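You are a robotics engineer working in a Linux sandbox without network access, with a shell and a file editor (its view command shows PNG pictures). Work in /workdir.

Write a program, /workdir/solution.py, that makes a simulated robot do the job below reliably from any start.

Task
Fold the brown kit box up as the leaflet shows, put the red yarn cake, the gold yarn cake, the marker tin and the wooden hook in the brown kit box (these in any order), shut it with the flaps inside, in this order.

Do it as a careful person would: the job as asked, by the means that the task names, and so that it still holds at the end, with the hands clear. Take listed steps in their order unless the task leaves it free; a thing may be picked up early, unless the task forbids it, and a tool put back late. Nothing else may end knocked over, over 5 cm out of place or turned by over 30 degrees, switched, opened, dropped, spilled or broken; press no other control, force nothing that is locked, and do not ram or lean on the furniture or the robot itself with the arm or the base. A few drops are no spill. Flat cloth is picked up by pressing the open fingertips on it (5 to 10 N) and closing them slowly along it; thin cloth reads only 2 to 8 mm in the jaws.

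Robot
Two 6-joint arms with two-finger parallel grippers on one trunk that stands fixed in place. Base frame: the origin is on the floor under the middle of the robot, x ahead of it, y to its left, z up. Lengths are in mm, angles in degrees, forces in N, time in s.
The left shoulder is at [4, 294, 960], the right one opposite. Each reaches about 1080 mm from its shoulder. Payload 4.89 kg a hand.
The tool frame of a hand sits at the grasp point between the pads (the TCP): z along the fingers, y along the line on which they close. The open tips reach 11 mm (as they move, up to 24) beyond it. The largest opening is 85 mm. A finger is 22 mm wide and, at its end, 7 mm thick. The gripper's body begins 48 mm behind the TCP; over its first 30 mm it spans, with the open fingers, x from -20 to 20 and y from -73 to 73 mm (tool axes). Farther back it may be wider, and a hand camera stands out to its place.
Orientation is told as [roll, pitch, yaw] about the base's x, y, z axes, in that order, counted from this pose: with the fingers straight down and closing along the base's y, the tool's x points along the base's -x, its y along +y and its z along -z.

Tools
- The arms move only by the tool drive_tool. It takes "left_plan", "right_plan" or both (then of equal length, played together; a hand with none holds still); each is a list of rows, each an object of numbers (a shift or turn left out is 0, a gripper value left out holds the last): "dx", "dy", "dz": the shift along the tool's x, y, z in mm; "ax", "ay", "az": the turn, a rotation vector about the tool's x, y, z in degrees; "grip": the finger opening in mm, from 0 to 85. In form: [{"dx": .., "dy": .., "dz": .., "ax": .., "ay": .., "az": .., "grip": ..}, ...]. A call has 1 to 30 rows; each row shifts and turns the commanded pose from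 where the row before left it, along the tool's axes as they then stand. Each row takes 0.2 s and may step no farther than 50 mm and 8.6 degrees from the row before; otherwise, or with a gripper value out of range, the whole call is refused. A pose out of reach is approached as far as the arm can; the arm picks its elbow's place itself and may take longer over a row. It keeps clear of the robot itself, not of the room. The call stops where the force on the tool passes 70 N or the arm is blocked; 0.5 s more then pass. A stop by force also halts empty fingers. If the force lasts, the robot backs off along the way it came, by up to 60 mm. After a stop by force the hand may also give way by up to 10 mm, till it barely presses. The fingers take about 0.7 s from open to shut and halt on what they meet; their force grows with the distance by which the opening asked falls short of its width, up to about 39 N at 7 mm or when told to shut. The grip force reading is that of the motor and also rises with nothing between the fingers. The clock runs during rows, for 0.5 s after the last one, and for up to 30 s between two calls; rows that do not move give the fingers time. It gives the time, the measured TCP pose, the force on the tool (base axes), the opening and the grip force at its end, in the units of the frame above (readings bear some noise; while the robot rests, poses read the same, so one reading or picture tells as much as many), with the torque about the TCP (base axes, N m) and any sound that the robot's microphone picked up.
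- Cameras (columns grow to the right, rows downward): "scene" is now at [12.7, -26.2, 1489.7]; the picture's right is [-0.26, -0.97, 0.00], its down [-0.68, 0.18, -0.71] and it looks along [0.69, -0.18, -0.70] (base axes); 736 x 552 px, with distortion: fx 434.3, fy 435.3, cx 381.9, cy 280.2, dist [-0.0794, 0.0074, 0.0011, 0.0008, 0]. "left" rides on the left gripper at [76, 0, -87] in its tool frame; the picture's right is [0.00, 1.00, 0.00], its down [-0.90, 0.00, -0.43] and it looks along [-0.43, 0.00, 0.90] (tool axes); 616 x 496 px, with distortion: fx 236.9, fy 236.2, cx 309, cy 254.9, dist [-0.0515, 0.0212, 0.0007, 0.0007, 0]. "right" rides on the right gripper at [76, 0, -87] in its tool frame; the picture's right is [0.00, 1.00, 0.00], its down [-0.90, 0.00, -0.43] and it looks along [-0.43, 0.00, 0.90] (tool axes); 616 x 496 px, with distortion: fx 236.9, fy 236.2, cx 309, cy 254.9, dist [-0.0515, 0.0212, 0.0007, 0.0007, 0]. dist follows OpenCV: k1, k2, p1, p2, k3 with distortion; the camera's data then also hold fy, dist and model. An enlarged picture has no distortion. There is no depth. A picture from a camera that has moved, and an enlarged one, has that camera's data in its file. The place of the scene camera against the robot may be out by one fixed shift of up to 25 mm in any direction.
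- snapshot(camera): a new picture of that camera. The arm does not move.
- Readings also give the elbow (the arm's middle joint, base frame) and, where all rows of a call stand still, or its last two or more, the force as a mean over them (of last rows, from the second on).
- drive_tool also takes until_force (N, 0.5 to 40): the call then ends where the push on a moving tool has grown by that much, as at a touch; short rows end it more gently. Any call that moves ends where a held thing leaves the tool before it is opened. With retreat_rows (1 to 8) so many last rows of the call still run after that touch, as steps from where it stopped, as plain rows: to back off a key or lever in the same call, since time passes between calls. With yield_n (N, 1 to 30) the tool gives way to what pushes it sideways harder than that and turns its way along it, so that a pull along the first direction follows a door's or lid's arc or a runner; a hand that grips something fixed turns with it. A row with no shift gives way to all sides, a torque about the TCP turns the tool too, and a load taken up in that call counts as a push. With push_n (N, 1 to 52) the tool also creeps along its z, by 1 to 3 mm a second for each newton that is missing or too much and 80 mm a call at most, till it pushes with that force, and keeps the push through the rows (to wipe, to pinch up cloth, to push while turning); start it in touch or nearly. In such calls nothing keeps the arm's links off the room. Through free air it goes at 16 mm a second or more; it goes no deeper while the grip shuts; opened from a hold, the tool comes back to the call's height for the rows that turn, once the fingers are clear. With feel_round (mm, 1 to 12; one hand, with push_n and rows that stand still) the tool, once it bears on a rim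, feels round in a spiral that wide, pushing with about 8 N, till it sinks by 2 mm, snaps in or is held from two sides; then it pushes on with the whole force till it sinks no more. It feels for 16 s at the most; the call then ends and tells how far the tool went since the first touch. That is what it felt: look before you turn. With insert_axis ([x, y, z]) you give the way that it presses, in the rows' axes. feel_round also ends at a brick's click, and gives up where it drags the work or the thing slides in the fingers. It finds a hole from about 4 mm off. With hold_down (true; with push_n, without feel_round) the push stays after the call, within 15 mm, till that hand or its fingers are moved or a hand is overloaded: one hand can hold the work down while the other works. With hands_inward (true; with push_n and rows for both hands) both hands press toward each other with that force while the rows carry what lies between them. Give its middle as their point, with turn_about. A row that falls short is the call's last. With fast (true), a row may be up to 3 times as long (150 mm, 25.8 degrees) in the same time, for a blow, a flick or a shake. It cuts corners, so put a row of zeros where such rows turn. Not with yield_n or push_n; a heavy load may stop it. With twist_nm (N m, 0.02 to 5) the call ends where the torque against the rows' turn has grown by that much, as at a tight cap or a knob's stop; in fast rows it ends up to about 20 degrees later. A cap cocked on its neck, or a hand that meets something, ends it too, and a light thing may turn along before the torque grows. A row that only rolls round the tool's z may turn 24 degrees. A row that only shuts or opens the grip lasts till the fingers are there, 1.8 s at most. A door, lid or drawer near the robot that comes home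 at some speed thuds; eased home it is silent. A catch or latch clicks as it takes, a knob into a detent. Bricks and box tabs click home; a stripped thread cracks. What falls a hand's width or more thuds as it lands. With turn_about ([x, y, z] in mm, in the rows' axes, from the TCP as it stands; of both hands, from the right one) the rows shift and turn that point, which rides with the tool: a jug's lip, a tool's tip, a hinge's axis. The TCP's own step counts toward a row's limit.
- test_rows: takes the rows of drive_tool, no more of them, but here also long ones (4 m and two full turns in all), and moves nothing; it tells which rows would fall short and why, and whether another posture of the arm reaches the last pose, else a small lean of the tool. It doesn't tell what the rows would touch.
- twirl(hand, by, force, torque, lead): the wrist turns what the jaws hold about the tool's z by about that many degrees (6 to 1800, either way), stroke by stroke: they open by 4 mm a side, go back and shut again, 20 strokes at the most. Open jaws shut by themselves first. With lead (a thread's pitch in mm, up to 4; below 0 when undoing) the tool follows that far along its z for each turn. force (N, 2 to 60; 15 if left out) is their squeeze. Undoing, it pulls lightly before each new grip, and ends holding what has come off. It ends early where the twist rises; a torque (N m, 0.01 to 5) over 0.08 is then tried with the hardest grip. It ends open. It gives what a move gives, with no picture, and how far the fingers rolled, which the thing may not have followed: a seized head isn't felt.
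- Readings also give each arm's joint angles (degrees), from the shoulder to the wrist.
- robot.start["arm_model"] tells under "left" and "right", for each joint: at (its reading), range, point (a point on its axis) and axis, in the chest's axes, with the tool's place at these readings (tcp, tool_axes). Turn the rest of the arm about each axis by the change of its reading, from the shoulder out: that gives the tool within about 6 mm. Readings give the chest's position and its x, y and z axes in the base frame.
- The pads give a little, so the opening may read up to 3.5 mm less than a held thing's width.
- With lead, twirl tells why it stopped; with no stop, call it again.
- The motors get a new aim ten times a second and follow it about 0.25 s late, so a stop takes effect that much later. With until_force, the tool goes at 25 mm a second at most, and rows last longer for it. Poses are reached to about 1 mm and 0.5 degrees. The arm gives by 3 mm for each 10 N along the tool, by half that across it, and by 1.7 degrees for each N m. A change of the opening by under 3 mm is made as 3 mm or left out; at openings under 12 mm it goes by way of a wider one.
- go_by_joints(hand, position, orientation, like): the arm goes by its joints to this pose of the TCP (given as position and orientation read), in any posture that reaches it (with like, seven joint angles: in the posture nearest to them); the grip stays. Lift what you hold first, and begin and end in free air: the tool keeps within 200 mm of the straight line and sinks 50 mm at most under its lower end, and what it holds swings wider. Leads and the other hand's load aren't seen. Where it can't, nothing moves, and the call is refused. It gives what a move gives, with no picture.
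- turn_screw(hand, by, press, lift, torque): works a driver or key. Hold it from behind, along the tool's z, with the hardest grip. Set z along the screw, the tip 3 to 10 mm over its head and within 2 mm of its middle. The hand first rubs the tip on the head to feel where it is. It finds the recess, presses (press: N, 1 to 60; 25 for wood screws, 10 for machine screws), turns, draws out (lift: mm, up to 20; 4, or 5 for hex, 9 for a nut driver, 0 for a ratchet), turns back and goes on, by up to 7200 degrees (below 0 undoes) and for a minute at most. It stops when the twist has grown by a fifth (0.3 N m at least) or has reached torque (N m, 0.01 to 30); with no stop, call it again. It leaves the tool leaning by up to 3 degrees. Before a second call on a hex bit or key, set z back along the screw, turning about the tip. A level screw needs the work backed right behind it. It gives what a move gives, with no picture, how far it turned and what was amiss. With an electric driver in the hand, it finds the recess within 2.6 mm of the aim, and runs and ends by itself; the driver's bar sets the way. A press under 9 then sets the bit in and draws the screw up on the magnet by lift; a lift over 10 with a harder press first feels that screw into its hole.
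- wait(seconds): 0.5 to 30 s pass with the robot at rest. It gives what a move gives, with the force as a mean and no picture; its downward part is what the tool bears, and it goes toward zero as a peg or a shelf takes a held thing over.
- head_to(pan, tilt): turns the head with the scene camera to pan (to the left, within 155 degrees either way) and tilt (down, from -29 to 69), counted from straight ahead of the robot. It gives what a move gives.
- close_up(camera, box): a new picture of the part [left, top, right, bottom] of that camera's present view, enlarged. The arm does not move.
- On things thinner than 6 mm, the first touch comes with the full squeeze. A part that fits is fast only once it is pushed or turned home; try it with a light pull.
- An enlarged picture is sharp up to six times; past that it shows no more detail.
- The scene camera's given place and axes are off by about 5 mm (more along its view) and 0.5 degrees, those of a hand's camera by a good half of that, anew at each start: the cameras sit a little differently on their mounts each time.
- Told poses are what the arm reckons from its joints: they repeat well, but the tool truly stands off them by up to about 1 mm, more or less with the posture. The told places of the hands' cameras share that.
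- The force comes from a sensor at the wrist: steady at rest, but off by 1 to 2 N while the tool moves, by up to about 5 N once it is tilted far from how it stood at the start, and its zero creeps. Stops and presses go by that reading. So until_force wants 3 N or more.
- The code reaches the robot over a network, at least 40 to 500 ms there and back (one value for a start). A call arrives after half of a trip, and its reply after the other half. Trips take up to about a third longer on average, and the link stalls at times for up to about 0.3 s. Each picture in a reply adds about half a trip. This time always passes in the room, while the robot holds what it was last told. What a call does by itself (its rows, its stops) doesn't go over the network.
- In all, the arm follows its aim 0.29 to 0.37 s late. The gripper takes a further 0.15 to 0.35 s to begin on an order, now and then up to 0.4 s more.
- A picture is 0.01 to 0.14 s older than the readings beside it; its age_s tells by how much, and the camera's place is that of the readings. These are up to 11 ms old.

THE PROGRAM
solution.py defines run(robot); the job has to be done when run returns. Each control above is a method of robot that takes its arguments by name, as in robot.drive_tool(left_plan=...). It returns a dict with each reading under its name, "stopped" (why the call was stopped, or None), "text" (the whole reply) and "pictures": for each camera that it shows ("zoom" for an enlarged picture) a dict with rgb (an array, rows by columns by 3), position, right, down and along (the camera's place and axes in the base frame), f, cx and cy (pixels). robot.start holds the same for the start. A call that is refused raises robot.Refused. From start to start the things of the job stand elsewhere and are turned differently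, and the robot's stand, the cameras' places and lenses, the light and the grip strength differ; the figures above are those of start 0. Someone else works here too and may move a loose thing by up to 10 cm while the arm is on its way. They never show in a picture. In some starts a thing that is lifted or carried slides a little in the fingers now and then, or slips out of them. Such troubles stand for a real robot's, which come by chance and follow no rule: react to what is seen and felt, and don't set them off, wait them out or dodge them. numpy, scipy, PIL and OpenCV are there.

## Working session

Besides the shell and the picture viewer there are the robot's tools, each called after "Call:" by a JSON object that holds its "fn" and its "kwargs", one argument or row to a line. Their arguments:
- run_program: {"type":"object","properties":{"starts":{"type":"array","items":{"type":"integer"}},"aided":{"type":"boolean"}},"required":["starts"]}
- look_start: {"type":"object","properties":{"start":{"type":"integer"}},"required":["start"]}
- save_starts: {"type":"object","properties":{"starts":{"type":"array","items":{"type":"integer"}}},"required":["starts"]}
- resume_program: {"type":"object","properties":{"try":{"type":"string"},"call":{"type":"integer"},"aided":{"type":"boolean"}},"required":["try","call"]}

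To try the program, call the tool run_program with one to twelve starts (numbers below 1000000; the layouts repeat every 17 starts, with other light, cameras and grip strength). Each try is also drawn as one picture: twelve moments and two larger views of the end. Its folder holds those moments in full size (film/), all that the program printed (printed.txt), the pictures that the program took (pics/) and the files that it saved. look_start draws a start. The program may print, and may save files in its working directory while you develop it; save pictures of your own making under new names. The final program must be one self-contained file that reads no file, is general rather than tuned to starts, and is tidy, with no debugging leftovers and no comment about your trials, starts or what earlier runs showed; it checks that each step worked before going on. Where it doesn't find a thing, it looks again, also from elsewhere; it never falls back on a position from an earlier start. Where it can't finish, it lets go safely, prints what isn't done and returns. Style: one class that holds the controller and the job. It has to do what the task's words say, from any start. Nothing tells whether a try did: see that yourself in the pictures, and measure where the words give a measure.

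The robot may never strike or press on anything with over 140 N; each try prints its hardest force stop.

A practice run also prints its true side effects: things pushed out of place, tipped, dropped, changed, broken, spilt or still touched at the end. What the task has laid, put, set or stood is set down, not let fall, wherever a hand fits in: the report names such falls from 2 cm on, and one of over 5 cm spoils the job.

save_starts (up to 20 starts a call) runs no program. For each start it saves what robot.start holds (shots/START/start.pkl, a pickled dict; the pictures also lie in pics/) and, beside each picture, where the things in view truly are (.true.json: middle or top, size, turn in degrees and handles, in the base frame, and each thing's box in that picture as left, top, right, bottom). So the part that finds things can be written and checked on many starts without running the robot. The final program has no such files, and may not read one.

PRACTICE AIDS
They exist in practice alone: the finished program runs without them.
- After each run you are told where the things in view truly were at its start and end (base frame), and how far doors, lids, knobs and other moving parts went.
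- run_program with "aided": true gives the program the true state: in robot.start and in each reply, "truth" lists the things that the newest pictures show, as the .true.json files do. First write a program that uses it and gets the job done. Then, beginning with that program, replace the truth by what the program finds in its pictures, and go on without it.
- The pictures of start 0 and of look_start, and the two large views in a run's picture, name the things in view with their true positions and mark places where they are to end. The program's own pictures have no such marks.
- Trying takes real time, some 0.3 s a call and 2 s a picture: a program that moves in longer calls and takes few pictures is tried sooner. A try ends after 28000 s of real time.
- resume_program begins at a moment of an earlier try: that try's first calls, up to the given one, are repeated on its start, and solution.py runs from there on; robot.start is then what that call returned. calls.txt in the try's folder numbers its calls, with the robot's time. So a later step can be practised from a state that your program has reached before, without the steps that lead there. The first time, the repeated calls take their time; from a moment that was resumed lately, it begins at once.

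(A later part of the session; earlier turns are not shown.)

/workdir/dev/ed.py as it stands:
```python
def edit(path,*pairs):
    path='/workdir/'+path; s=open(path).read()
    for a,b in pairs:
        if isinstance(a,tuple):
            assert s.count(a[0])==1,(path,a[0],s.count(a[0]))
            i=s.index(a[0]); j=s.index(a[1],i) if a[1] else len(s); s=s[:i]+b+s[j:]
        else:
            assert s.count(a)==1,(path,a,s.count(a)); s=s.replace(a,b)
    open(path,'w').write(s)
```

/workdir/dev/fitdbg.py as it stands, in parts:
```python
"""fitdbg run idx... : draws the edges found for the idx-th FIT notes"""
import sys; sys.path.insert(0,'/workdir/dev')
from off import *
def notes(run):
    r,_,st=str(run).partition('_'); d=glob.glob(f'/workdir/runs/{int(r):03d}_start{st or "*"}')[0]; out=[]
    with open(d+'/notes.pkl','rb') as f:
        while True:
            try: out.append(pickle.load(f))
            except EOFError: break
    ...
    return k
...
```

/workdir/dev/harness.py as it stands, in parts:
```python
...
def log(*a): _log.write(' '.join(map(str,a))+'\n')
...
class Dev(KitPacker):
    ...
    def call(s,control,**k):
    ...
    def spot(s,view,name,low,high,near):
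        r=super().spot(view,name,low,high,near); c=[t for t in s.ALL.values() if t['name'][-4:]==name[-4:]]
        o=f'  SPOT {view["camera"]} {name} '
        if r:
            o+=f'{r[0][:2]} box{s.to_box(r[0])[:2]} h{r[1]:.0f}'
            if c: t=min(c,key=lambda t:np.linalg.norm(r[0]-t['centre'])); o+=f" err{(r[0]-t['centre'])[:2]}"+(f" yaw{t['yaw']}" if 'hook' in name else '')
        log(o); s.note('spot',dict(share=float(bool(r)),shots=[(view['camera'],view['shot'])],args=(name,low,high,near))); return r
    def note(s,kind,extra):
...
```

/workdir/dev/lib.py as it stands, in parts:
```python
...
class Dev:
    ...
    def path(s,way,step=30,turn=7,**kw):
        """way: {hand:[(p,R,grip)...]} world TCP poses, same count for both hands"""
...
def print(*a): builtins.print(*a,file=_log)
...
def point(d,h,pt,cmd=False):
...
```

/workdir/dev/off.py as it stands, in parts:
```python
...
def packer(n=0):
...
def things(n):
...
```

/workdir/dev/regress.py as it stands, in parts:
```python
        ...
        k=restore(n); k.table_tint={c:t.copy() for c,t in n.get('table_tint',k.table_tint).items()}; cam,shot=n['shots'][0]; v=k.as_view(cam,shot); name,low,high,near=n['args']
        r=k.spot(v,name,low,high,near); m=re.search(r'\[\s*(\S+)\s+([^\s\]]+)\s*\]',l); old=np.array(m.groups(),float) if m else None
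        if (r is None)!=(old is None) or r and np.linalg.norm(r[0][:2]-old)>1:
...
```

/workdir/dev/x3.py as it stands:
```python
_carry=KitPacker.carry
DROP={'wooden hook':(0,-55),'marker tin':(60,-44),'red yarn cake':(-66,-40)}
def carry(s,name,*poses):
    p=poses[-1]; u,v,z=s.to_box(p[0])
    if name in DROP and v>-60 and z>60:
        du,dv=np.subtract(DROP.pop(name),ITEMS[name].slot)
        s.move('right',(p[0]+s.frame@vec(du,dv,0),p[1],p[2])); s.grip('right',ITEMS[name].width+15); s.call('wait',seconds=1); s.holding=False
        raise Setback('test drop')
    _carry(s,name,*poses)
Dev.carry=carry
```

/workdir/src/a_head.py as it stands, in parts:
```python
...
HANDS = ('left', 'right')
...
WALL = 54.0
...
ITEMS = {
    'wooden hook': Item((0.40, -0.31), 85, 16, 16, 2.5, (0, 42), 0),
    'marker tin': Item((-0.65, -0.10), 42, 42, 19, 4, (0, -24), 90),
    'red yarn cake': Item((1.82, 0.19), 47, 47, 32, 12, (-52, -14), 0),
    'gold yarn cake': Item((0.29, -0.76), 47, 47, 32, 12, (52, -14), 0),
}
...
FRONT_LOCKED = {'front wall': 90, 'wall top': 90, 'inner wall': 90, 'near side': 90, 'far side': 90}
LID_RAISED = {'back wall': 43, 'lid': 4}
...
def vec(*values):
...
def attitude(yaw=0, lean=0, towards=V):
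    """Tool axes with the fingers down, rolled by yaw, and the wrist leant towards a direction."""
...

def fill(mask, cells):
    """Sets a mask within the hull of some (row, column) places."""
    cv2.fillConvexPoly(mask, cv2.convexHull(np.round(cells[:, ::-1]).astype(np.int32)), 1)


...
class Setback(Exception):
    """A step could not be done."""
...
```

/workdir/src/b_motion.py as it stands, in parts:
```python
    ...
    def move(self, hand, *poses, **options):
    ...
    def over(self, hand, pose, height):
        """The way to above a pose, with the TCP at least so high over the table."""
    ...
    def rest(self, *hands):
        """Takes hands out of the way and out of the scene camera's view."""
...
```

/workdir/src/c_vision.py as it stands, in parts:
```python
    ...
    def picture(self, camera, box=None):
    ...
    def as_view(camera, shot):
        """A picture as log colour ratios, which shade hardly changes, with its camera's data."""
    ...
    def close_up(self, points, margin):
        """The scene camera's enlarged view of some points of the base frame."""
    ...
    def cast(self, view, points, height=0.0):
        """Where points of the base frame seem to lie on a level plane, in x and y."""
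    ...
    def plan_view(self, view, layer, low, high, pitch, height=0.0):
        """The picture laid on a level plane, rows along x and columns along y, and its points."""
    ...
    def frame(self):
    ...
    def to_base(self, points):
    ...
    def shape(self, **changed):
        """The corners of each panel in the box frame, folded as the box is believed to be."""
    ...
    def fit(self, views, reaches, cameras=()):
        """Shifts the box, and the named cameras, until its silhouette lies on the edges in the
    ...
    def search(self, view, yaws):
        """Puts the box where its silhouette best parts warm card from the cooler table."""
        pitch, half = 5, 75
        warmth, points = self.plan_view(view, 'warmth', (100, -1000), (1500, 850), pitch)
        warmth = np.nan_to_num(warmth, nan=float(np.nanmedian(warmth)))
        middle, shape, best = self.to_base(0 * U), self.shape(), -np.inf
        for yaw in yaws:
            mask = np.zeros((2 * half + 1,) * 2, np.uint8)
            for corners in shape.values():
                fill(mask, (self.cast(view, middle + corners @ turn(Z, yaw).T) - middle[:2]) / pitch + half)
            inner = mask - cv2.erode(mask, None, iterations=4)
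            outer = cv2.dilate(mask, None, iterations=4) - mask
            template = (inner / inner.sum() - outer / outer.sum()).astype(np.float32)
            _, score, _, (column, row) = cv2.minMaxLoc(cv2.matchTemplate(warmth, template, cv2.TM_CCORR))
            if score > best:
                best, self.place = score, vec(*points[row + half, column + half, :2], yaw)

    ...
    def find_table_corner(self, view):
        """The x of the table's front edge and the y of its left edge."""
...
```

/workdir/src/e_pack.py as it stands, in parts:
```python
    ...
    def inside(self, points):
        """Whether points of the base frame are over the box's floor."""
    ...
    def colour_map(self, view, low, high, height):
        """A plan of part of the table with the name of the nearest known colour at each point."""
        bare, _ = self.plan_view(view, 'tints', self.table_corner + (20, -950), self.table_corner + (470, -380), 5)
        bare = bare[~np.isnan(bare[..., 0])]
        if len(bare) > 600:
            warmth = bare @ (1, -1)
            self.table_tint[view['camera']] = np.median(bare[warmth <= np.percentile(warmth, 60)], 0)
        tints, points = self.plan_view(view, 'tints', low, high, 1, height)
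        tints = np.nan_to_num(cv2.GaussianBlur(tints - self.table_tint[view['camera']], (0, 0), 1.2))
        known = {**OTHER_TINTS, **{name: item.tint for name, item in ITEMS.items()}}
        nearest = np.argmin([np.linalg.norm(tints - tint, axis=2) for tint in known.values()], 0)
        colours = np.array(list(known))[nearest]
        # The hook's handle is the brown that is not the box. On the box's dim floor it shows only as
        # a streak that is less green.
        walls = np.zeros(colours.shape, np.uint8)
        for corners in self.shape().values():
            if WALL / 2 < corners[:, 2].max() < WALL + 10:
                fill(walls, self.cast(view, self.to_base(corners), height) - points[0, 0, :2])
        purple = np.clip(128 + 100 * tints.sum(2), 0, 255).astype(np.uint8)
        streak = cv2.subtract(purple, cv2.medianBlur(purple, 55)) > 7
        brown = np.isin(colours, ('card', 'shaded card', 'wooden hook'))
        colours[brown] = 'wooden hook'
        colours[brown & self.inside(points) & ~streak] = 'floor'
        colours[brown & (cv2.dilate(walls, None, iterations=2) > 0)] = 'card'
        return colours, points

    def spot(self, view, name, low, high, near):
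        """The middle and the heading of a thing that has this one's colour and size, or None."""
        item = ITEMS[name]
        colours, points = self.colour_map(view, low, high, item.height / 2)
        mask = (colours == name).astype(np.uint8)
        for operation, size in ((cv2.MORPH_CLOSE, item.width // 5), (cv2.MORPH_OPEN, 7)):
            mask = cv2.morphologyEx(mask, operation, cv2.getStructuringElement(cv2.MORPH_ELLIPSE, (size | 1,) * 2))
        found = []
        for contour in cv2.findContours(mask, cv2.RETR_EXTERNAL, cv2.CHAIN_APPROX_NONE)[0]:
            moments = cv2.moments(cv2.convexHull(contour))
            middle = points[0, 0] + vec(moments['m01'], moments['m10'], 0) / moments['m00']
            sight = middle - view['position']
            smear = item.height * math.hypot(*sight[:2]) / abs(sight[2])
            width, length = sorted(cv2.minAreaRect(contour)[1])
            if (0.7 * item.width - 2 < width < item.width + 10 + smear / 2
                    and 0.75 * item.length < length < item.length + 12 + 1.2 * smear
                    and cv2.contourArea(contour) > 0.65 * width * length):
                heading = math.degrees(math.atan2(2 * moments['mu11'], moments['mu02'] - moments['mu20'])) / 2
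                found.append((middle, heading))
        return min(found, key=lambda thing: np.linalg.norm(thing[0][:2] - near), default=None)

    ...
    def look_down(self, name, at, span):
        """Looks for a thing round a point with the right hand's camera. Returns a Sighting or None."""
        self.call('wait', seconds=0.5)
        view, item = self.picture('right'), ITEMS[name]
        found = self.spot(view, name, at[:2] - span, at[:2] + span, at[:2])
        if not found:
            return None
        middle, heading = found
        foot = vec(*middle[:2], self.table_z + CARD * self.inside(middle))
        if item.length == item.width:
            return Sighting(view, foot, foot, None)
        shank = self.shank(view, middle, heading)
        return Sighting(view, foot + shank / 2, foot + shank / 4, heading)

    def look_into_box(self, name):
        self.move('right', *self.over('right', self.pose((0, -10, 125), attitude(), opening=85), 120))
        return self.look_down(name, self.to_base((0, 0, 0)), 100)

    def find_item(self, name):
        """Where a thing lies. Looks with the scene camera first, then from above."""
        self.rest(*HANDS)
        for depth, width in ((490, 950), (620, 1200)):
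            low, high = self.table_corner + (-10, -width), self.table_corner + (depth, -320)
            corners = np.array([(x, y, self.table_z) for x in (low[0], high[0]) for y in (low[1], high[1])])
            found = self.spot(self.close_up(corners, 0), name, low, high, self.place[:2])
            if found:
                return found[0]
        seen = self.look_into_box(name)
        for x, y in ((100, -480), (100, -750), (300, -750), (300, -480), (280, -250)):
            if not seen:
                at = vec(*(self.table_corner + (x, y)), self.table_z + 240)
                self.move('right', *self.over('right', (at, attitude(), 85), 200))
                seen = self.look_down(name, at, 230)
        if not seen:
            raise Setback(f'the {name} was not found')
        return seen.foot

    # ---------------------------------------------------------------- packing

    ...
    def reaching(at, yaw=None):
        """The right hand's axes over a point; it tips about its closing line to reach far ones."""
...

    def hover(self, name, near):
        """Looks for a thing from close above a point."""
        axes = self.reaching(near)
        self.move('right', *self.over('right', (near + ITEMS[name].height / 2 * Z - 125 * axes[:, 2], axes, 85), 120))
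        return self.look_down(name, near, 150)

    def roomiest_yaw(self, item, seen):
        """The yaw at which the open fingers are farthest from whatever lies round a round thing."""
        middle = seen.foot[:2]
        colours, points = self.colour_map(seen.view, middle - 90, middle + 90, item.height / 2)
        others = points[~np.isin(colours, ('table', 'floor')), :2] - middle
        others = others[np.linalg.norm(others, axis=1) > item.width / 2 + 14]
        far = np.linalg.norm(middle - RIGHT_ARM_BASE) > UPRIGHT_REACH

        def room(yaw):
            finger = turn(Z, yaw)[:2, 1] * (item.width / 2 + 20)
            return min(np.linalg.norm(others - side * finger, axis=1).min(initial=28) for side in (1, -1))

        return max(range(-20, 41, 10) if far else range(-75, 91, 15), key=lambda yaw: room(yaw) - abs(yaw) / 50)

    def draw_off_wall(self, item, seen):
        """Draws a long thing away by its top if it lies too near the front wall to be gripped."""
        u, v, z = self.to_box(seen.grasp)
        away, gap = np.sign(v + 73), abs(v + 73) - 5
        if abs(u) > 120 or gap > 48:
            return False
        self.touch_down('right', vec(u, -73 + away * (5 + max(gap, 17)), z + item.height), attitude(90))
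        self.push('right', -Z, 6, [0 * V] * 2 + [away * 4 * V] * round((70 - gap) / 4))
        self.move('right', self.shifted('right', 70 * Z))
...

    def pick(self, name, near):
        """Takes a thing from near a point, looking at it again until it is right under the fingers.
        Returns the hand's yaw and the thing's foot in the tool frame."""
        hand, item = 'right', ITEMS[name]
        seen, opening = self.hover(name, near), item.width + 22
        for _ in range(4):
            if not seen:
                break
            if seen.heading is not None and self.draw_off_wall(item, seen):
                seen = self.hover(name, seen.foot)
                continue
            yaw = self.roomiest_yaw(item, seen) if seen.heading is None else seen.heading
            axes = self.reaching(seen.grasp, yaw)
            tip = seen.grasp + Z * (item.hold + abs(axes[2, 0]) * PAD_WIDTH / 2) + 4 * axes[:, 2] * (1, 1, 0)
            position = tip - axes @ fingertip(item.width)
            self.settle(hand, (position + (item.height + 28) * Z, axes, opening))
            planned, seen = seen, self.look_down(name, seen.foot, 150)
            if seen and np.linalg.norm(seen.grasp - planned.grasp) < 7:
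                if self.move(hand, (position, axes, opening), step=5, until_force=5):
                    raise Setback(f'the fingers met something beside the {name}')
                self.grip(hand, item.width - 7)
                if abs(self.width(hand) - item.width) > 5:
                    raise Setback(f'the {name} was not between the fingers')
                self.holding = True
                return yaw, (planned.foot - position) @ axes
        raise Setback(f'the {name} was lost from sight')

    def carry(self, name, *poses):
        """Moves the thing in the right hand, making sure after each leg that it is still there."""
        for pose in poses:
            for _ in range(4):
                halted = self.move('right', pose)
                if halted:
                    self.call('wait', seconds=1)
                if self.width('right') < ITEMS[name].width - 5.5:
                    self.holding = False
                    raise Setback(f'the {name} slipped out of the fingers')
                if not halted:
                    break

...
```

View /workdir/runs/051_start6/pics/355_zoom.png

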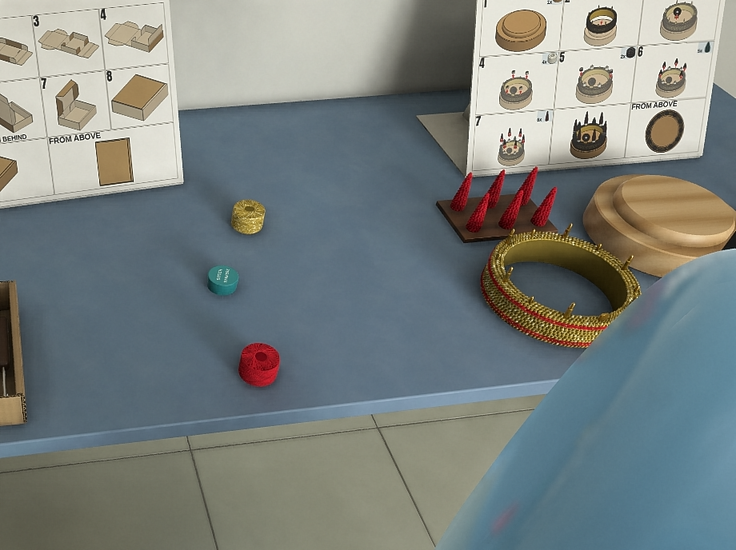

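```bash
cd /workdir && cat > /tmp/ring.py <<'EOF'
import sys; sys.path.insert(0,'/workdir/dev')
from off import *
np.set_printoptions(precision=2)
ims=[]
for n in range(17):
    k,s=packer(n); v=k.as_view('scene',s['pictures']['scene']); k.overview=v
    k.search(v,range(-180,180,4)); q=k.fit([v],(20,10,5),['scene']); c=k.table_corner=k.find_table_corner(v)
    low,high=c+(-10,-1000),c+(560,-300)
    m,p=k.colour_map(v,low,high,10)
    t,_=k.plan_view(v,'tints',low,high,1,10); t=cv2.GaussianBlur(t-k.table_tint['scene'],(0,0),1.2); L,_=k.plan_view(v,'light',low,high,1,10)
    w=t[...,0]-t[...,1]; o=f'{n} tt{k.table_tint["scene"]} '
    for th in things(n):
        if th['name'] in('yarn cake','marker tin','wooden hook'):
            cc=np.array((th.get('centre') or th.get('middle'))[:2]); d=np.linalg.norm(p[...,:2]-cc,axis=2); r=(d>38)&(d<48)
            if r.any(): o+=f" {np.nanmedian(w[r]):.2f}"
    br=L>np.nanpercentile(L,99); print(o,'bright',np.nanmedian(t[br],0))
    v['rgb']=s['pictures']['scene']['rgb'].astype(np.float32); rgb,_=k.plan_view(v,'rgb',low,high,2.2,10)
    ims.append(np.nan_to_num(rgb[::-1,::-1]).astype(np.uint8)[:255,:315])
ims+= [ims[0]*0]*3
cv2.imwrite('pics/sheet.png',np.vstack([np.hstack(ims[i:i+5]) for i in range(0,20,5)])[...,::-1])
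EOF
python3 /tmp/ring.py
```

```text
0 tt[-0.13  0.09]  0.08 0.06 -0.01 0.02 0.08 0.06 -0.01 0.02 0.08 0.06 -0.01 0.02 bright [ 0.13 -0.12]
1 tt[-0.08  0.06]  0.04 0.10 0.02 -0.00 0.04 0.10 0.02 -0.00 0.04 0.10 0.02 -0.00 bright [ 0.14 -0.12]
2 tt[-0.09  0.05]  0.18 0.09 0.02 -0.04 0.18 0.09 0.02 -0.04 0.18 0.09 0.02 -0.04 bright [ 0.09 -0.05]
3 tt[-0.17  0.02]  0.01 0.04 0.01 0.01 0.01 0.04 0.01 0.01 0.01 0.04 0.01 0.01 bright [ 0.16 -0.15]
4 tt[-0.13  0.08]  0.06 0.04 -0.01 -0.00 0.06 0.04 -0.01 -0.00 0.06 0.04 -0.01 -0.00 bright [ 0.16 -0.15]
5 tt[-0.12  0.02]  0.02 0.01 -0.01 0.01 0.02 0.01 -0.01 0.01 0.02 0.01 -0.01 0.01 bright [ 0.14 -0.13]
6 tt[-0.16  0.11]  0.04 0.07 -0.01 0.01 0.04 0.07 -0.01 0.01 0.04 0.07 -0.01 0.01 bright [ 0.17 -0.15]
7 tt[-0.16  0.08]  0.01 0.00 -0.03 0.03 0.01 0.00 -0.03 0.03 0.01 0.00 -0.03 0.03 bright [ 0.16 -0.13]
8 tt[-0.12  0.08]  0.04 0.01 -0.02 0.01 0.04 0.01 -0.02 0.01 0.04 0.01 -0.02 0.01 bright [ 0.14 -0.1 ]
9 tt[-0.1   0.03]  0.07 0.07 -0.01 0.02 0.07 0.07 -0.01 0.02 0.07 0.07 -0.01 0.02 bright [ 0.15 -0.15]
10 tt[-0.17  0.04]  0.04 0.04 -0.02 -0.00 0.04 0.04 -0.02 -0.00 0.04 0.04 -0.02 -0.00 bright [ 0.16 -0.13]
11 tt[-0.11  0.07]  0.04 0.23 -0.01 0.02 0.04 0.23 -0.01 0.02 0.04 0.23 -0.01 0.02 bright [ 0.15 -0.14]
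12 tt[-0.12  0.04]  0.02 0.01 -0.02 0.01 0.02 0.01 -0.02 0.01 0.02 0.01 -0.02 0.01 bright [ 0.17 -0.15]
13 tt[-0.09  0.04]  0.01 0.04 0.04 0.10 0.01 0.04 0.04 0.10 0.01 0.04 0.04 0.10 bright [ 0.16 -0.13]
14 tt[-0.13  0.03]  0.09 0.06 -0.02 -0.01 0.09 0.06 -0.02 -0.01 0.09 0.06 -0.02 -0.01 bright [ 0.17 -0.15]
15 tt[-0.08  0.07]  0.03 0.02 -0.00 0.02 0.03 0.02 -0.00 0.02 0.03 0.02 -0.00 0.02 bright [ 0.16 -0.15]
16 tt[-0.16  0.1 ]  0.06 0.10 -0.01 0.02 0.06 0.10 -0.01 0.02 0.06 0.10 -0.01 0.02 bright [ 0.17 -0.15]
```

View /workdir/pics/sheet.png

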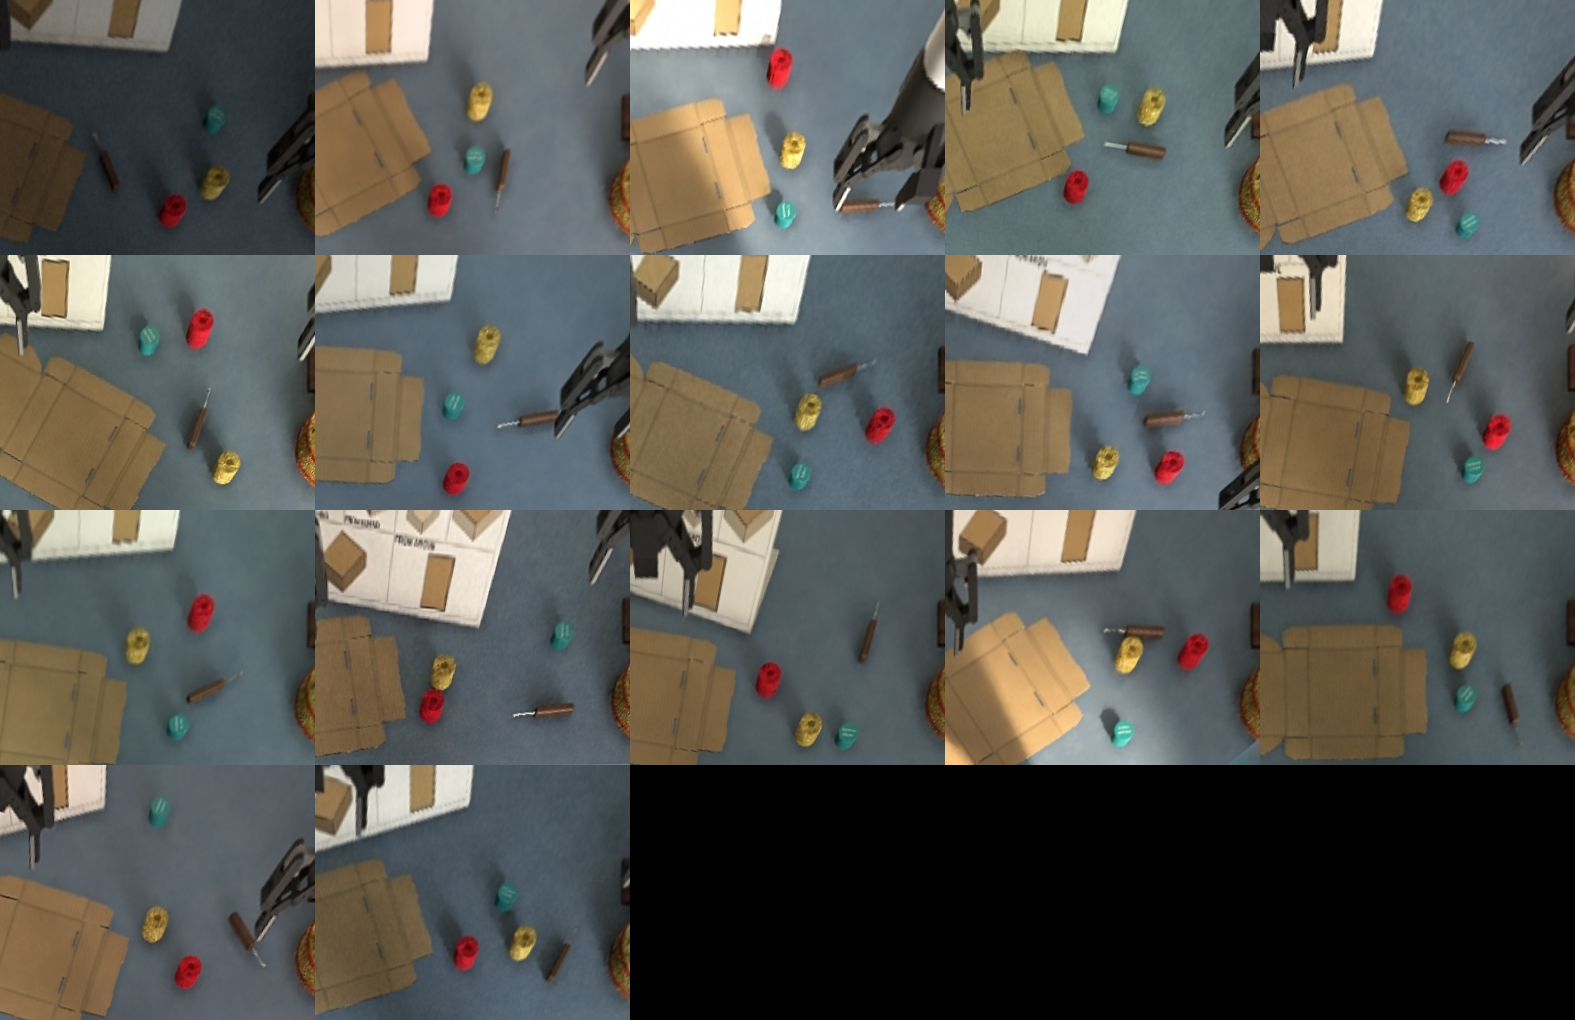

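```bash
cd /workdir && cat > /tmp/e3.py <<'EOF'
import sys; sys.path.insert(0,'/workdir/dev')
from ed import edit
edit('src/e_pack.py',
(("        # The hook's handle is the brown","        return colours, points"),
"""        # Near the box the hook's handle takes on the card's colour, and on its dim floor it shows only
        # as a streak that is less green.
        unwalled = np.ones(colours.shape, np.uint8)
        for corners in self.shape().values():
            if WALL / 2 < corners[:, 2].max() < WALL + 10:
                fill(unwalled, self.cast(view, self.to_base(corners), height) - points[0, 0, :2], 0)
        from_walls = cv2.distanceTransform(unwalled, cv2.DIST_L2, 3)
        purple = np.clip(128 + 100 * tints.sum(2), 0, 255).astype(np.uint8)
        streak = cv2.subtract(purple, cv2.medianBlur(purple, 55)) > 7
        brown = np.isin(colours, ('card', 'shaded card', 'wooden hook'))
        colours[brown & (from_walls < 80)] = 'wooden hook'
        colours[brown & self.inside(points) & ~streak] = 'floor'
        colours[brown & (from_walls < 2.5)] = 'card'
"""),
(("    def spot(","        item = ITEMS[name]\n        colours"),
"""    def spot(self, view, name, low, high, near):
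        \"\"\"The middles and headings of all that has a thing's colour and size, the nearest first.\"\"\"
"""),
("""            if (0.7 * item.width - 2 <""","""            whole = ((contour > 0) & (contour < np.subtract(mask.shape[::-1], 1))).all()
            if (whole and 0.7 * item.width - 2 <"""),
("""        return min(found, key=lambda thing: np.linalg.norm(thing[0][:2] - near), default=None)""",
"""        return sorted(found, key=lambda thing: np.linalg.norm(thing[0][:2] - near))"""),
("middle, heading = found\n","middle, heading = found[0]\n"),
("self.to_base((0, 0, 0)), 100)","self.to_base((0, 0, 0)), 110)"),
(("    def find_item(","    # ---------------------------------------------------------------- packing"),
"""    def hover(self, name, near):
        \"\"\"Looks for a thing from close above a point.\"\"\"
        axes = self.reaching(near)
        self.move('right', *self.over('right', (near + ITEMS[name].height / 2 * Z - 125 * axes[:, 2], axes, 85), 120))
        return self.look_down(name, near, 165)

    def table_views(self, low, high):
        \"\"\"Views of part of the table: the scene camera's, then some from the right hand, held high.\"\"\"
        self.rest(*HANDS)
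        yield self.close_up(np.array([(x, y, self.table_z) for x, _ in (low, high) for _, y in (low, high)]), 0)
        for y in (high[1] - 130, low[1] + 230):
            self.move('right', *self.over('right', (vec(low[0] + 140, y, self.table_z + 220), attitude(), 85), 200))
            self.call('wait', seconds=0.5)
            yield self.picture('right')

    def find_item(self, name):
        \"\"\"Sights a thing from close above. Once it has been lifted, it may be in the box.\"\"\"
        self.rest('left')
        if name in self.lifted and (seen := self.look_into_box(name)):
            return seen
        low, high = self.table_corner + (-25, -1000), self.table_corner + (560, -290)
        for view in self.table_views(low, high):
            for middle, _ in self.spot(view, name, low, high, self.place[:2])[:2]:
                if seen := self.hover(name, middle):
                    return seen
        raise Setback(f'the {name} was not found')

"""),
(("""    def hover(self, name, near):
        \"\"\"Looks for a thing from close above a point.\"\"\"
        axes = self.reaching(near)
        self.move('right', *self.over('right', (near + ITEMS[name].height / 2 * Z - 125 * axes[:, 2], axes, 85), 120))
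        return self.look_down(name, near, 150)""","    def roomiest_yaw("),""),
(("    def pick(self, name, near):","        for _ in range(4):\n            if not seen"),
"""    def pick(self, name, seen):
        \"\"\"Takes a thing that has been sighted, looking at it again until it is right under the
        fingers. Returns the hand's yaw and the thing's foot in the tool frame.\"\"\"
        hand, item = 'right', ITEMS[name]
        opening = item.width + 22
"""),
("self.look_down(name, seen.foot, 150)","self.look_down(name, seen.foot, 165)"),
("                self.holding = True\n","                self.holding = True\n                self.lifted.add(name)\n"),
)
edit('src/a_head.py',
("""def fill(mask, cells):
    \"\"\"Sets a mask within the hull of some (row, column) places.\"\"\"
    cv2.fillConvexPoly(mask, cv2.convexHull(np.round(cells[:, ::-1]).astype(np.int32)), 1)""",
"""def fill(mask, cells, value):
    \"\"\"Sets a mask within the hull of some (row, column) places.\"\"\"
    cv2.fillConvexPoly(mask, cv2.convexHull(np.round(cells[:, ::-1]).astype(np.int32)), value)"""),
("        self.holding = False\n","        self.holding = False\n        self.lifted = set()\n"))
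edit('src/c_vision.py',("/ pitch + half)\n","/ pitch + half, 1)\n"))
edit('dev/harness.py',
("r=super().spot(view,name,low,high,near); c=","R=super().spot(view,name,low,high,near); r=R[0] if R else None; c="),
("args=(name,low,high,near))); return r","args=(name,low,high,near))); return R"),
("        log(o); s.note('spot'","        log(o+(f' +{len(R)-1} more' if len(R)>1 else '')); s.note('spot'"))
edit('dev/regress.py',("r=k.spot(v,name,low,high,near);","R=k.spot(v,name,low,high,near); r=R[0] if R else None; o+=f' [{n[\"n\"]}:{len(R)} found]' if len(R)>1 else '';"))
EOF
python3 /tmp/e3.py; python3 --version; python3 dev/regress.py 49_5 49_6 49_7 49_8 46_3 46_4 46_2 51_6 2>&1 | head -60
cat > dev/shots.py <<'EOF'
import sys; sys.path.insert(0,'/workdir/dev')
from off import *
for n in range(17):
    k,s=packer(n); v=k.as_view('scene',s['pictures']['scene']); k.overview=v
    k.search(v,range(-180,180,4)); q=k.fit([v],(20,10,5),['scene']); c=k.table_corner=k.find_table_corner(v)
    k.place=vec(*(c+(118,-243)),0); k.folds=dict(FRONT_LOCKED,**LID_RAISED); T=[np.array((t.get('centre') or t.get('middle'))[:2]) for t in things(n) if t['name'] in('yarn cake','marker tin','wooden hook')]
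    print(n,*[name[:4]+str([round(min(np.linalg.norm(m[:2]-t) for t in T)) for m,_ in k.spot(v,name,c+(-25,-1000),c+(560,-290),k.place[:2])]) for name in ITEMS])
EOF
python3 dev/shots.py
```

```text
Python 3.13.15
49_5 19 
   319 scene wood: NONE was [-12. -88.]
   322 right wood: [-20. -93.]h2 was NONE
   334 right wood: [-20. -93.]h3 was NONE
   352 scene wood: NONE was [-11. -88.]
   355 right wood: [-21. -93.]h2 was NONE
   360 scene wood: NONE was [-12. -88.]
   363 right wood: [-22. -93.]h2 was NONE
   368 scene wood: NONE was [-12. -88.]
   371 right wood: [-21. -93.]h2 was NONE
49_6 16 
49_7 22 
49_8 17 
46_3 14 
   264 right mark: [  9. -29.]h-11 was NONE
   309 right gold: NONE was [ 57. -16.]
   327 right wood: [-19.  37.]h0 was NONE
46_4 12 
   262 right mark: [  4. -25.]h-16 was NONE
   298 right gold: NONE was [ 57. -14.]
   316 right wood: [30. 40.]h0 was NONE
46_2 14 
   285 right mark: [  7. -27.]h-20 was NONE
   321 right gold: NONE was [ 59. -12.]
   339 right wood: [-18.  42.]h0 was [-27.  39.]
51_6 18 
   305 scene wood: [ 195. -862.]h-41 was [424. -85.]
   314 scene wood: [ 195. -862.]h-41 was [424. -85.]
   322 scene wood: [ 195. -862.]h-41 was [424. -85.]
   331 scene wood: [ 195. -863.]h-41 was [424. -85.]
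   340 scene wood: [ 195. -862.]h-41 was [424. -85.]
0 wood[38] mark[16] red [14] gold[14]
1 wood[23] mark[12] red [12] gold[11]
2 wood[103, 42] mark[17] red [17] gold[17]
3 wood[34] mark[21] red [21] gold[21]
4 wood[20] mark[10] red [9] gold[9]
5 wood[12] mark[15] red [20] gold[18]
6 wood[23] mark[11] red [11] gold[12]
7 wood[20] mark[19] red [23] gold[22]
8 wood[11] mark[14] red [13] gold[13]
9 wood[20] mark[6] red [6] gold[7]
10 wood[24] mark[4] red [4] gold[3]
11 wood[17] mark[21] red [19] gold[20]
12 wood[2] mark[21] red [21] gold[22]
13 wood[22] mark[21] red [21] gold[22]
14 wood[39] mark[15] red [17] gold[17]
15 wood[33] mark[9] red [7] gold[8]
16 wood[38] mark[13] red [13] gold[13]
```

```bash
cd /workdir && python3 - <<'EOF'
import sys; sys.path.insert(0,'/workdir/dev')
from ed import edit
edit('dev/regress.py',("        R=k.spot(","""        if cam=='scene': low,high=k.table_corner+(-25,-1000),k.table_corner+(560,-290)
        elif high[0]-low[0]<230: low,high=near-110,near+110
        R=k.spot("""))
EOF
python3 dev/regress.py 49_5 49_6 49_7 49_8 46_3 46_4 46_2 51_6 2>&1 | grep -v "right wood: \[-2"; ./mk 49_6 wooden --extra x3.py
```

```text
49_5 19 
   319 scene wood: [-24. -92.]h2 was [-12. -88.]
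   327 scene wood: [-24. -92.]h2 was NONE
   328 scene wood: [-23. -92.]h2 was NONE
   352 scene wood: [-23. -92.]h2 was [-11. -88.]
   360 scene wood: [-24. -92.]h2 was [-12. -88.]
   368 scene wood: [-24. -92.]h2 was [-12. -88.]
49_6 16 
49_7 22 
49_8 17 
46_3 14 
   264 right mark: [  9. -29.]h-11 was NONE
   327 right wood: [-19.  37.]h0 was NONE
46_4 12 
   262 right mark: [  4. -25.]h-16 was NONE
   316 right wood: [30. 40.]h0 was NONE
46_2 14 
   285 right mark: [  7. -27.]h-20 was NONE
   339 right wood: [-18.  42.]h0 was [-27.  39.]
51_6 18 
   305 scene wood: NONE was [424. -85.]
   314 scene wood: NONE was [424. -85.]
   322 scene wood: NONE was [424. -85.]
   331 scene wood: NONE was [424. -85.]
   340 scene wood: NONE was [424. -85.]
049_start6 call 281
```

Call:
{"fn": "resume_program", "kwargs": {
  "try": "049_start6",
  "call": 281,
  "aided": true
}}

```text
start 6: the program ran to its end; ended at 915 s after 135 calls; force stops 0; side effects: none; picture: runs/052_start6/film.png
truly, at the start (base frame, mm): brown kit box middle [768.0, -53.0, 741.0], turned -4.0 degrees; yarn cake middle [612.0, -308.0, 756.0], turned -72.0 degrees; brown kit box inside top [768.0, -51.0, 743.0], turned -4.0 degrees; yarn cake middle [903.0, -375.0, 756.0], turned 109.0 degrees; marker tin middle [777.0, -304.0, 749.0], turned -22.0 degrees; wooden hook middle [745.0, -465.0, 748.0], turned 100.0 degrees; brown kit box left back ear middle [653.0, 56.0, 741.0], turned to 0.0 degrees (shut 90.0, open 0.0); brown kit box left side middle [646.0, -45.0, 741.0], turned to 0.0 degrees (shut 90.0, open 0.0); brown kit box left lid wing middle [669.0, 156.0, 741.0], turned to 0.0 degrees (shut 90.0, open 0.0); brown kit box back wall middle [774.0, 49.0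, 741.0], turned to -0.0 degrees (shut 90.0, open 0.0); brown kit box left front ear middle [639.0, -147.0, 741.0], turned to -0.0 degrees (shut 90.0, open 0.0); brown kit box lid middle [780.0, 146.0, 741.0], turned to 0.0 degrees (shut 90.0, open 0.0); brown kit box inner wall middle [758.0, -212.0, 741.0], turned to -0.0 degrees (shut 90.0, open 0.0); brown kit box lid flap middle [786.0, 238.0, 741.0], turned to 0.0 degrees (shut 90.0, open 0.0); brown kit box front wall middle [761.0, -155.0, 741.0], turned to -0.0 degrees (shut 90.0, open 0.0); crown band middle [686.0, -745.0, 774.0], turned -90.0 degrees
truly, at the end (base frame, mm): brown kit box middle [672.0, 60.0, 741.0], turned -1.0 degrees; yarn cake middle [612.0, -308.0, 756.0], turned -72.0 degrees; brown kit box inside top [672.0, 61.0, 743.0], turned -1.0 degrees; yarn cake middle [903.0, -375.0, 756.0], turned 109.0 degrees; marker tin middle [731.0, 14.0, 752.0], turned 65.0 degrees; wooden hook middle [670.0, 102.0, 751.0], turned 179.0 degrees; brown kit box left lid wing middle [585.0, 212.0, 844.0], turned to 99.1 degrees (shut 90.0, open 0.0); brown kit box lid flap middle [675.0, 264.0, 901.0], turned to 61.0 degrees (shut 90.0, open 0.0); brown kit box lid middle [674.0, 223.0, 828.0], turned to 5.7 degrees (shut 90.0, open 0.0)
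truly, parts that move: brown kit box left back ear turns from 90 (shut) to 0 (open) degrees: 0 at the start, 0 to 91.9 on the way, 91.9 at the end; brown kit box left side turns from 90 (shut) to 0 (open) degrees: 0 at the start, 0 to 89.7 on the way, 89.7 at the end; brown kit box left lid wing turns from 90 (shut) to 0 (open) degrees: 0 at the start, 0 to 99.1 on the way, 99.1 at the end; brown kit box back wall turns from 90 (shut) to 0 (open) degrees: -0 at the start, -0 to 42.1 on the way, 41.8 at the end; brown kit box left front ear turns from 90 (shut) to 0 (open) degrees: -0 at the start, -0 to 89.6 on the way, 89.6 at the end; brown kit box lid turns from 90 (shut) to 0 (open) degrees: 0 at the start, 0 to 5.8 on the way, 5.7 at the end; brown kit box inner wall turns from 90 (shut) to 0 (open) degrees: -0 at the start, -0 to 85.3 on the way, 85.3 at the end; brown kit box lid flap turns from 90 (shut) to 0 (open) degrees: 0 at the start, 0 to 61 on the way, 61 at the end
wooden setback: test drop
marker setback: test drop
marker setback: the marker tin was not found
marker setback: the marker tin was not found
marker setback: the marker tin was not found
marker setback: the marker tin was not found
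marker setback: the marker tin was not found
Stopped, as the marker tin was not found. Not done: put the marker tin in; put the red yarn cake in; put the gold yarn cake in; shut the lid with the flaps inside.
```

```bash
cd /workdir && ./pr 52_6 | cut -c1-160 | sed -n '23,100p' | grep -v "wait L\|snapshot"; python3 - <<'EOF'
import sys; sys.path.insert(0,'/workdir/dev')
from fitdbg import *
d,N=notes('52_6'); print([n['n'] for n in N if n['kind']=='spot'])
EOF
```

```text
298 carry<carry R[12.9 -124.4 75.5] F[0.6 0.7 0.3] g16 hook[1. -123. 82.]y179
299 carry<put R[13.2 -54.6 74.8] F[-0. 0.8 0.4] g16 hook[2. -53. 81.]y179
300 grip<carry R[13.2 -54.7 76.1] F[-0. 0.5 0.6] g31 hook[2. -53. 11.]y179
SETBACK test drop
302 back_off<attempt R[13.2 -54.6 106.8] F[0.4 0.3 0.5] g31
303 rest<back_off R[-335.8 -622.3 236.9] F[0.3 0.6 0.7]
304 look_into_box<find_item R[0.7 -10.4 121.4] F[0.4 0.4 0.8] g85
 SPOT right wooden hook [705.8 3.8] box[34.5 -54.8] h-0 err[32.8 -2.2] yaw179.0
307 approach<touch_down R[22. -52.2 88.4] F[0.3 0.6 0.5]
308 settle<approach R[22.2 -52. 22.9] F[0.2 0.6 0.9]
309 settle<approach R[21.2 -51. 25.8] F[-0. 0.5 0.7]
310 touch_down<draw_off_wall R[21.5 -50.9 20.] F[-0.3 0.6 1.3] STOP touch
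311 push<draw_off_wall R[21.3 5.7 19.7] F[1. 1.7 3.1] hook[3. -11. 15.]y179
312 draw_off_wall<pick R[21.3 4.9 89.1] F[0.4 0.7 0.6] hook[3. -2. 11.]y179
313 hover<pick R[9.8 -54.6 125.7] F[0.4 1.1 0.8] g85
 SPOT right wooden hook [703.2 60.2] box[31.4 1.6] h-0 err[28.2 3.2] yaw179.0
316 settle<pick R[19. 1.3 51.] F[0.5 0.7 0.8] g38
317 settle<pick R[18.3 1.6 52.1] F[0.4 0.5 0.7] g38
 SPOT right wooden hook [706.8 55.9] box[35. -2.7] h-0 err[31.8 -1.1] yaw179.0
320 pick<pack R[18.6 1.5 7.7] F[0.4 0.3 0.9] g38
321 grip<pick R[18.6 1.5 6.1] F[0.4 0.7 1.4] g17 hook[3. 3. 11.]y180
322 carry<carry R[18.5 1.3 78.3] F[0.8 1. 0.5] g17 hook[3. 3. 83.]y180
323 carry<carry R[12.4 42. 75.8] F[0.4 0.4 1.] g17 hook[-3. 43. 81.]y179
324 put<pack R[13. 41.8 6.] F[0.2 0.8 1.7] g17 STOP touch hook[-2. 43. 11.]y179
325 grip<let_go R[13. 41.8 6.9] F[0.2 0.8 1.] g27
326 let_go<put R[13.5 42.6 76.6] F[-0. 0.9 0.7] g27
327 look_into_box<pack R[0.1 -8.8 125.5] F[0.6 0.7 0.7] g85
 SPOT right wooden hook [698.2 102.9] box[25.9 44.2] h0 err[28.2 0.9] yaw179.0
== marker call 329 t=724 LS=90 LF=90 LB=92 RS=90 RF=90 RB=92 IW=85 WT=94 FW=89 FL=61 LW=99 RW=99 LID=6 BW=42
330 rest<table_views R[-335.5 -621.1 239.1] F[0.4 0.3 0.5]
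331 picture<close_up close_up
 SPOT scene marker tin [779. -306.] box[110.8 -363.8] h-18 err[2. -2.]
332 hover<find_item R[111.3 -365.1 132.7] F[-0. 0.5 1.] g85
 SPOT right marker tin [779. -303.5] box[110.7 -361.3] h14 err[2. 0.5]
335 settle<pick R[110.7 -362.2 54.6] F[0.2 1. 1.4] g64
336 settle<pick R[111.1 -361.2 55.9] F[0.4 0.4 1.3] g64
 SPOT right marker tin [780.1 -304.1] box[111.8 -362.] h0 err[3.1 -0.1]
339 pick<pack R[111.2 -361.2 8.5] F[0.2 0.9 0.9] g64
340 grip<pick R[111.2 -361.2 4.5] F[0.3 0.9 1.] g42
341 carry<carry R[110.8 -361.2 47.6] F[0.5 0.9 0.8] g42 tin[108. -360. 53.]y-22
342 carry<carry R[0.2 -229.6 48.1] F[0.6 0.8 0.9] g42 tin[-3. -229. 53.]y-22
343 carry<carry R[0.3 -188.6 47.8] F[0.1 0.7 1.] g42 tin[0. -191. 53.]y68
344 picture<close_up close_up
 FIT 0.88 place[671.6 59.2 -0.4] moved[-0.2 0.3 0.2] err[-0.4 -0.8 0.6]
345 carry<carry R[0.3 -148.9 47.7] F[0.3 0.3 0.7] g42 tin[0. -151. 53.]y68
346 carry<carry R[0.6 -124.1 76.7] F[0.2 0.6 0.8] g42 tin[0. -126. 82.]y68
347 carry<put R[60.2 -42.5 76.9] F[-0.2 0.5 0.7] g42 tin[60. -44. 82.]y68
348 grip<carry R[60.3 -42.9 79.5] F[-0. 0.4 1.] g57 tin[60. -45. 12.]y65
SETBACK test drop
350 back_off<attempt R[60.2 -43.1 109.6] F[0.2 0.8 0.6] g57
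351 rest<back_off R[-335.9 -621.3 238.1] F[0.1 1.1 0.8]
352 look_into_box<find_item R[0. -11.3 121.4] F[-0.1 0.5 1.] g85
 SPOT right marker tin 
355 rest<table_views R[-338.3 -621.3 236.2] F[0.3 1.1 1.4]
356 picture<close_up close_up
 SPOT scene marker tin 
357 table_views<find_item R[-4.7 -178.4 208.9] F[0.2 0.7 0.8] g85
 SPOT right marker tin 
360 table_views<find_item R[-1. -529. 209.9] F[0.6 1.4 1.2] g85
[283, 286, 290, 306, 315, 319, 329, 331, 334, 338, 354, 356, 359, 362, 367, 369, 372, 375, 380, 382, 385, 388, 393, 395, 398, 401, 406, 408, 411, 414]
```

```bash
cd /workdir && sed -i 's/print(n\[.n.\],k.spot(v,name,low,high,near))/print(n["n"],k.spot(v,name,low,high,near)); near=k.place[:2] if high[0]-low[0]>400 else near/' dev/spotdbg.py && python3 dev/spotdbg.py 52_6 306 354 356 359
```

```text
306 [(array([705.8,   3.8, 747.6]), -0.49629035968902185)]
354 []
356 []
359 []
```

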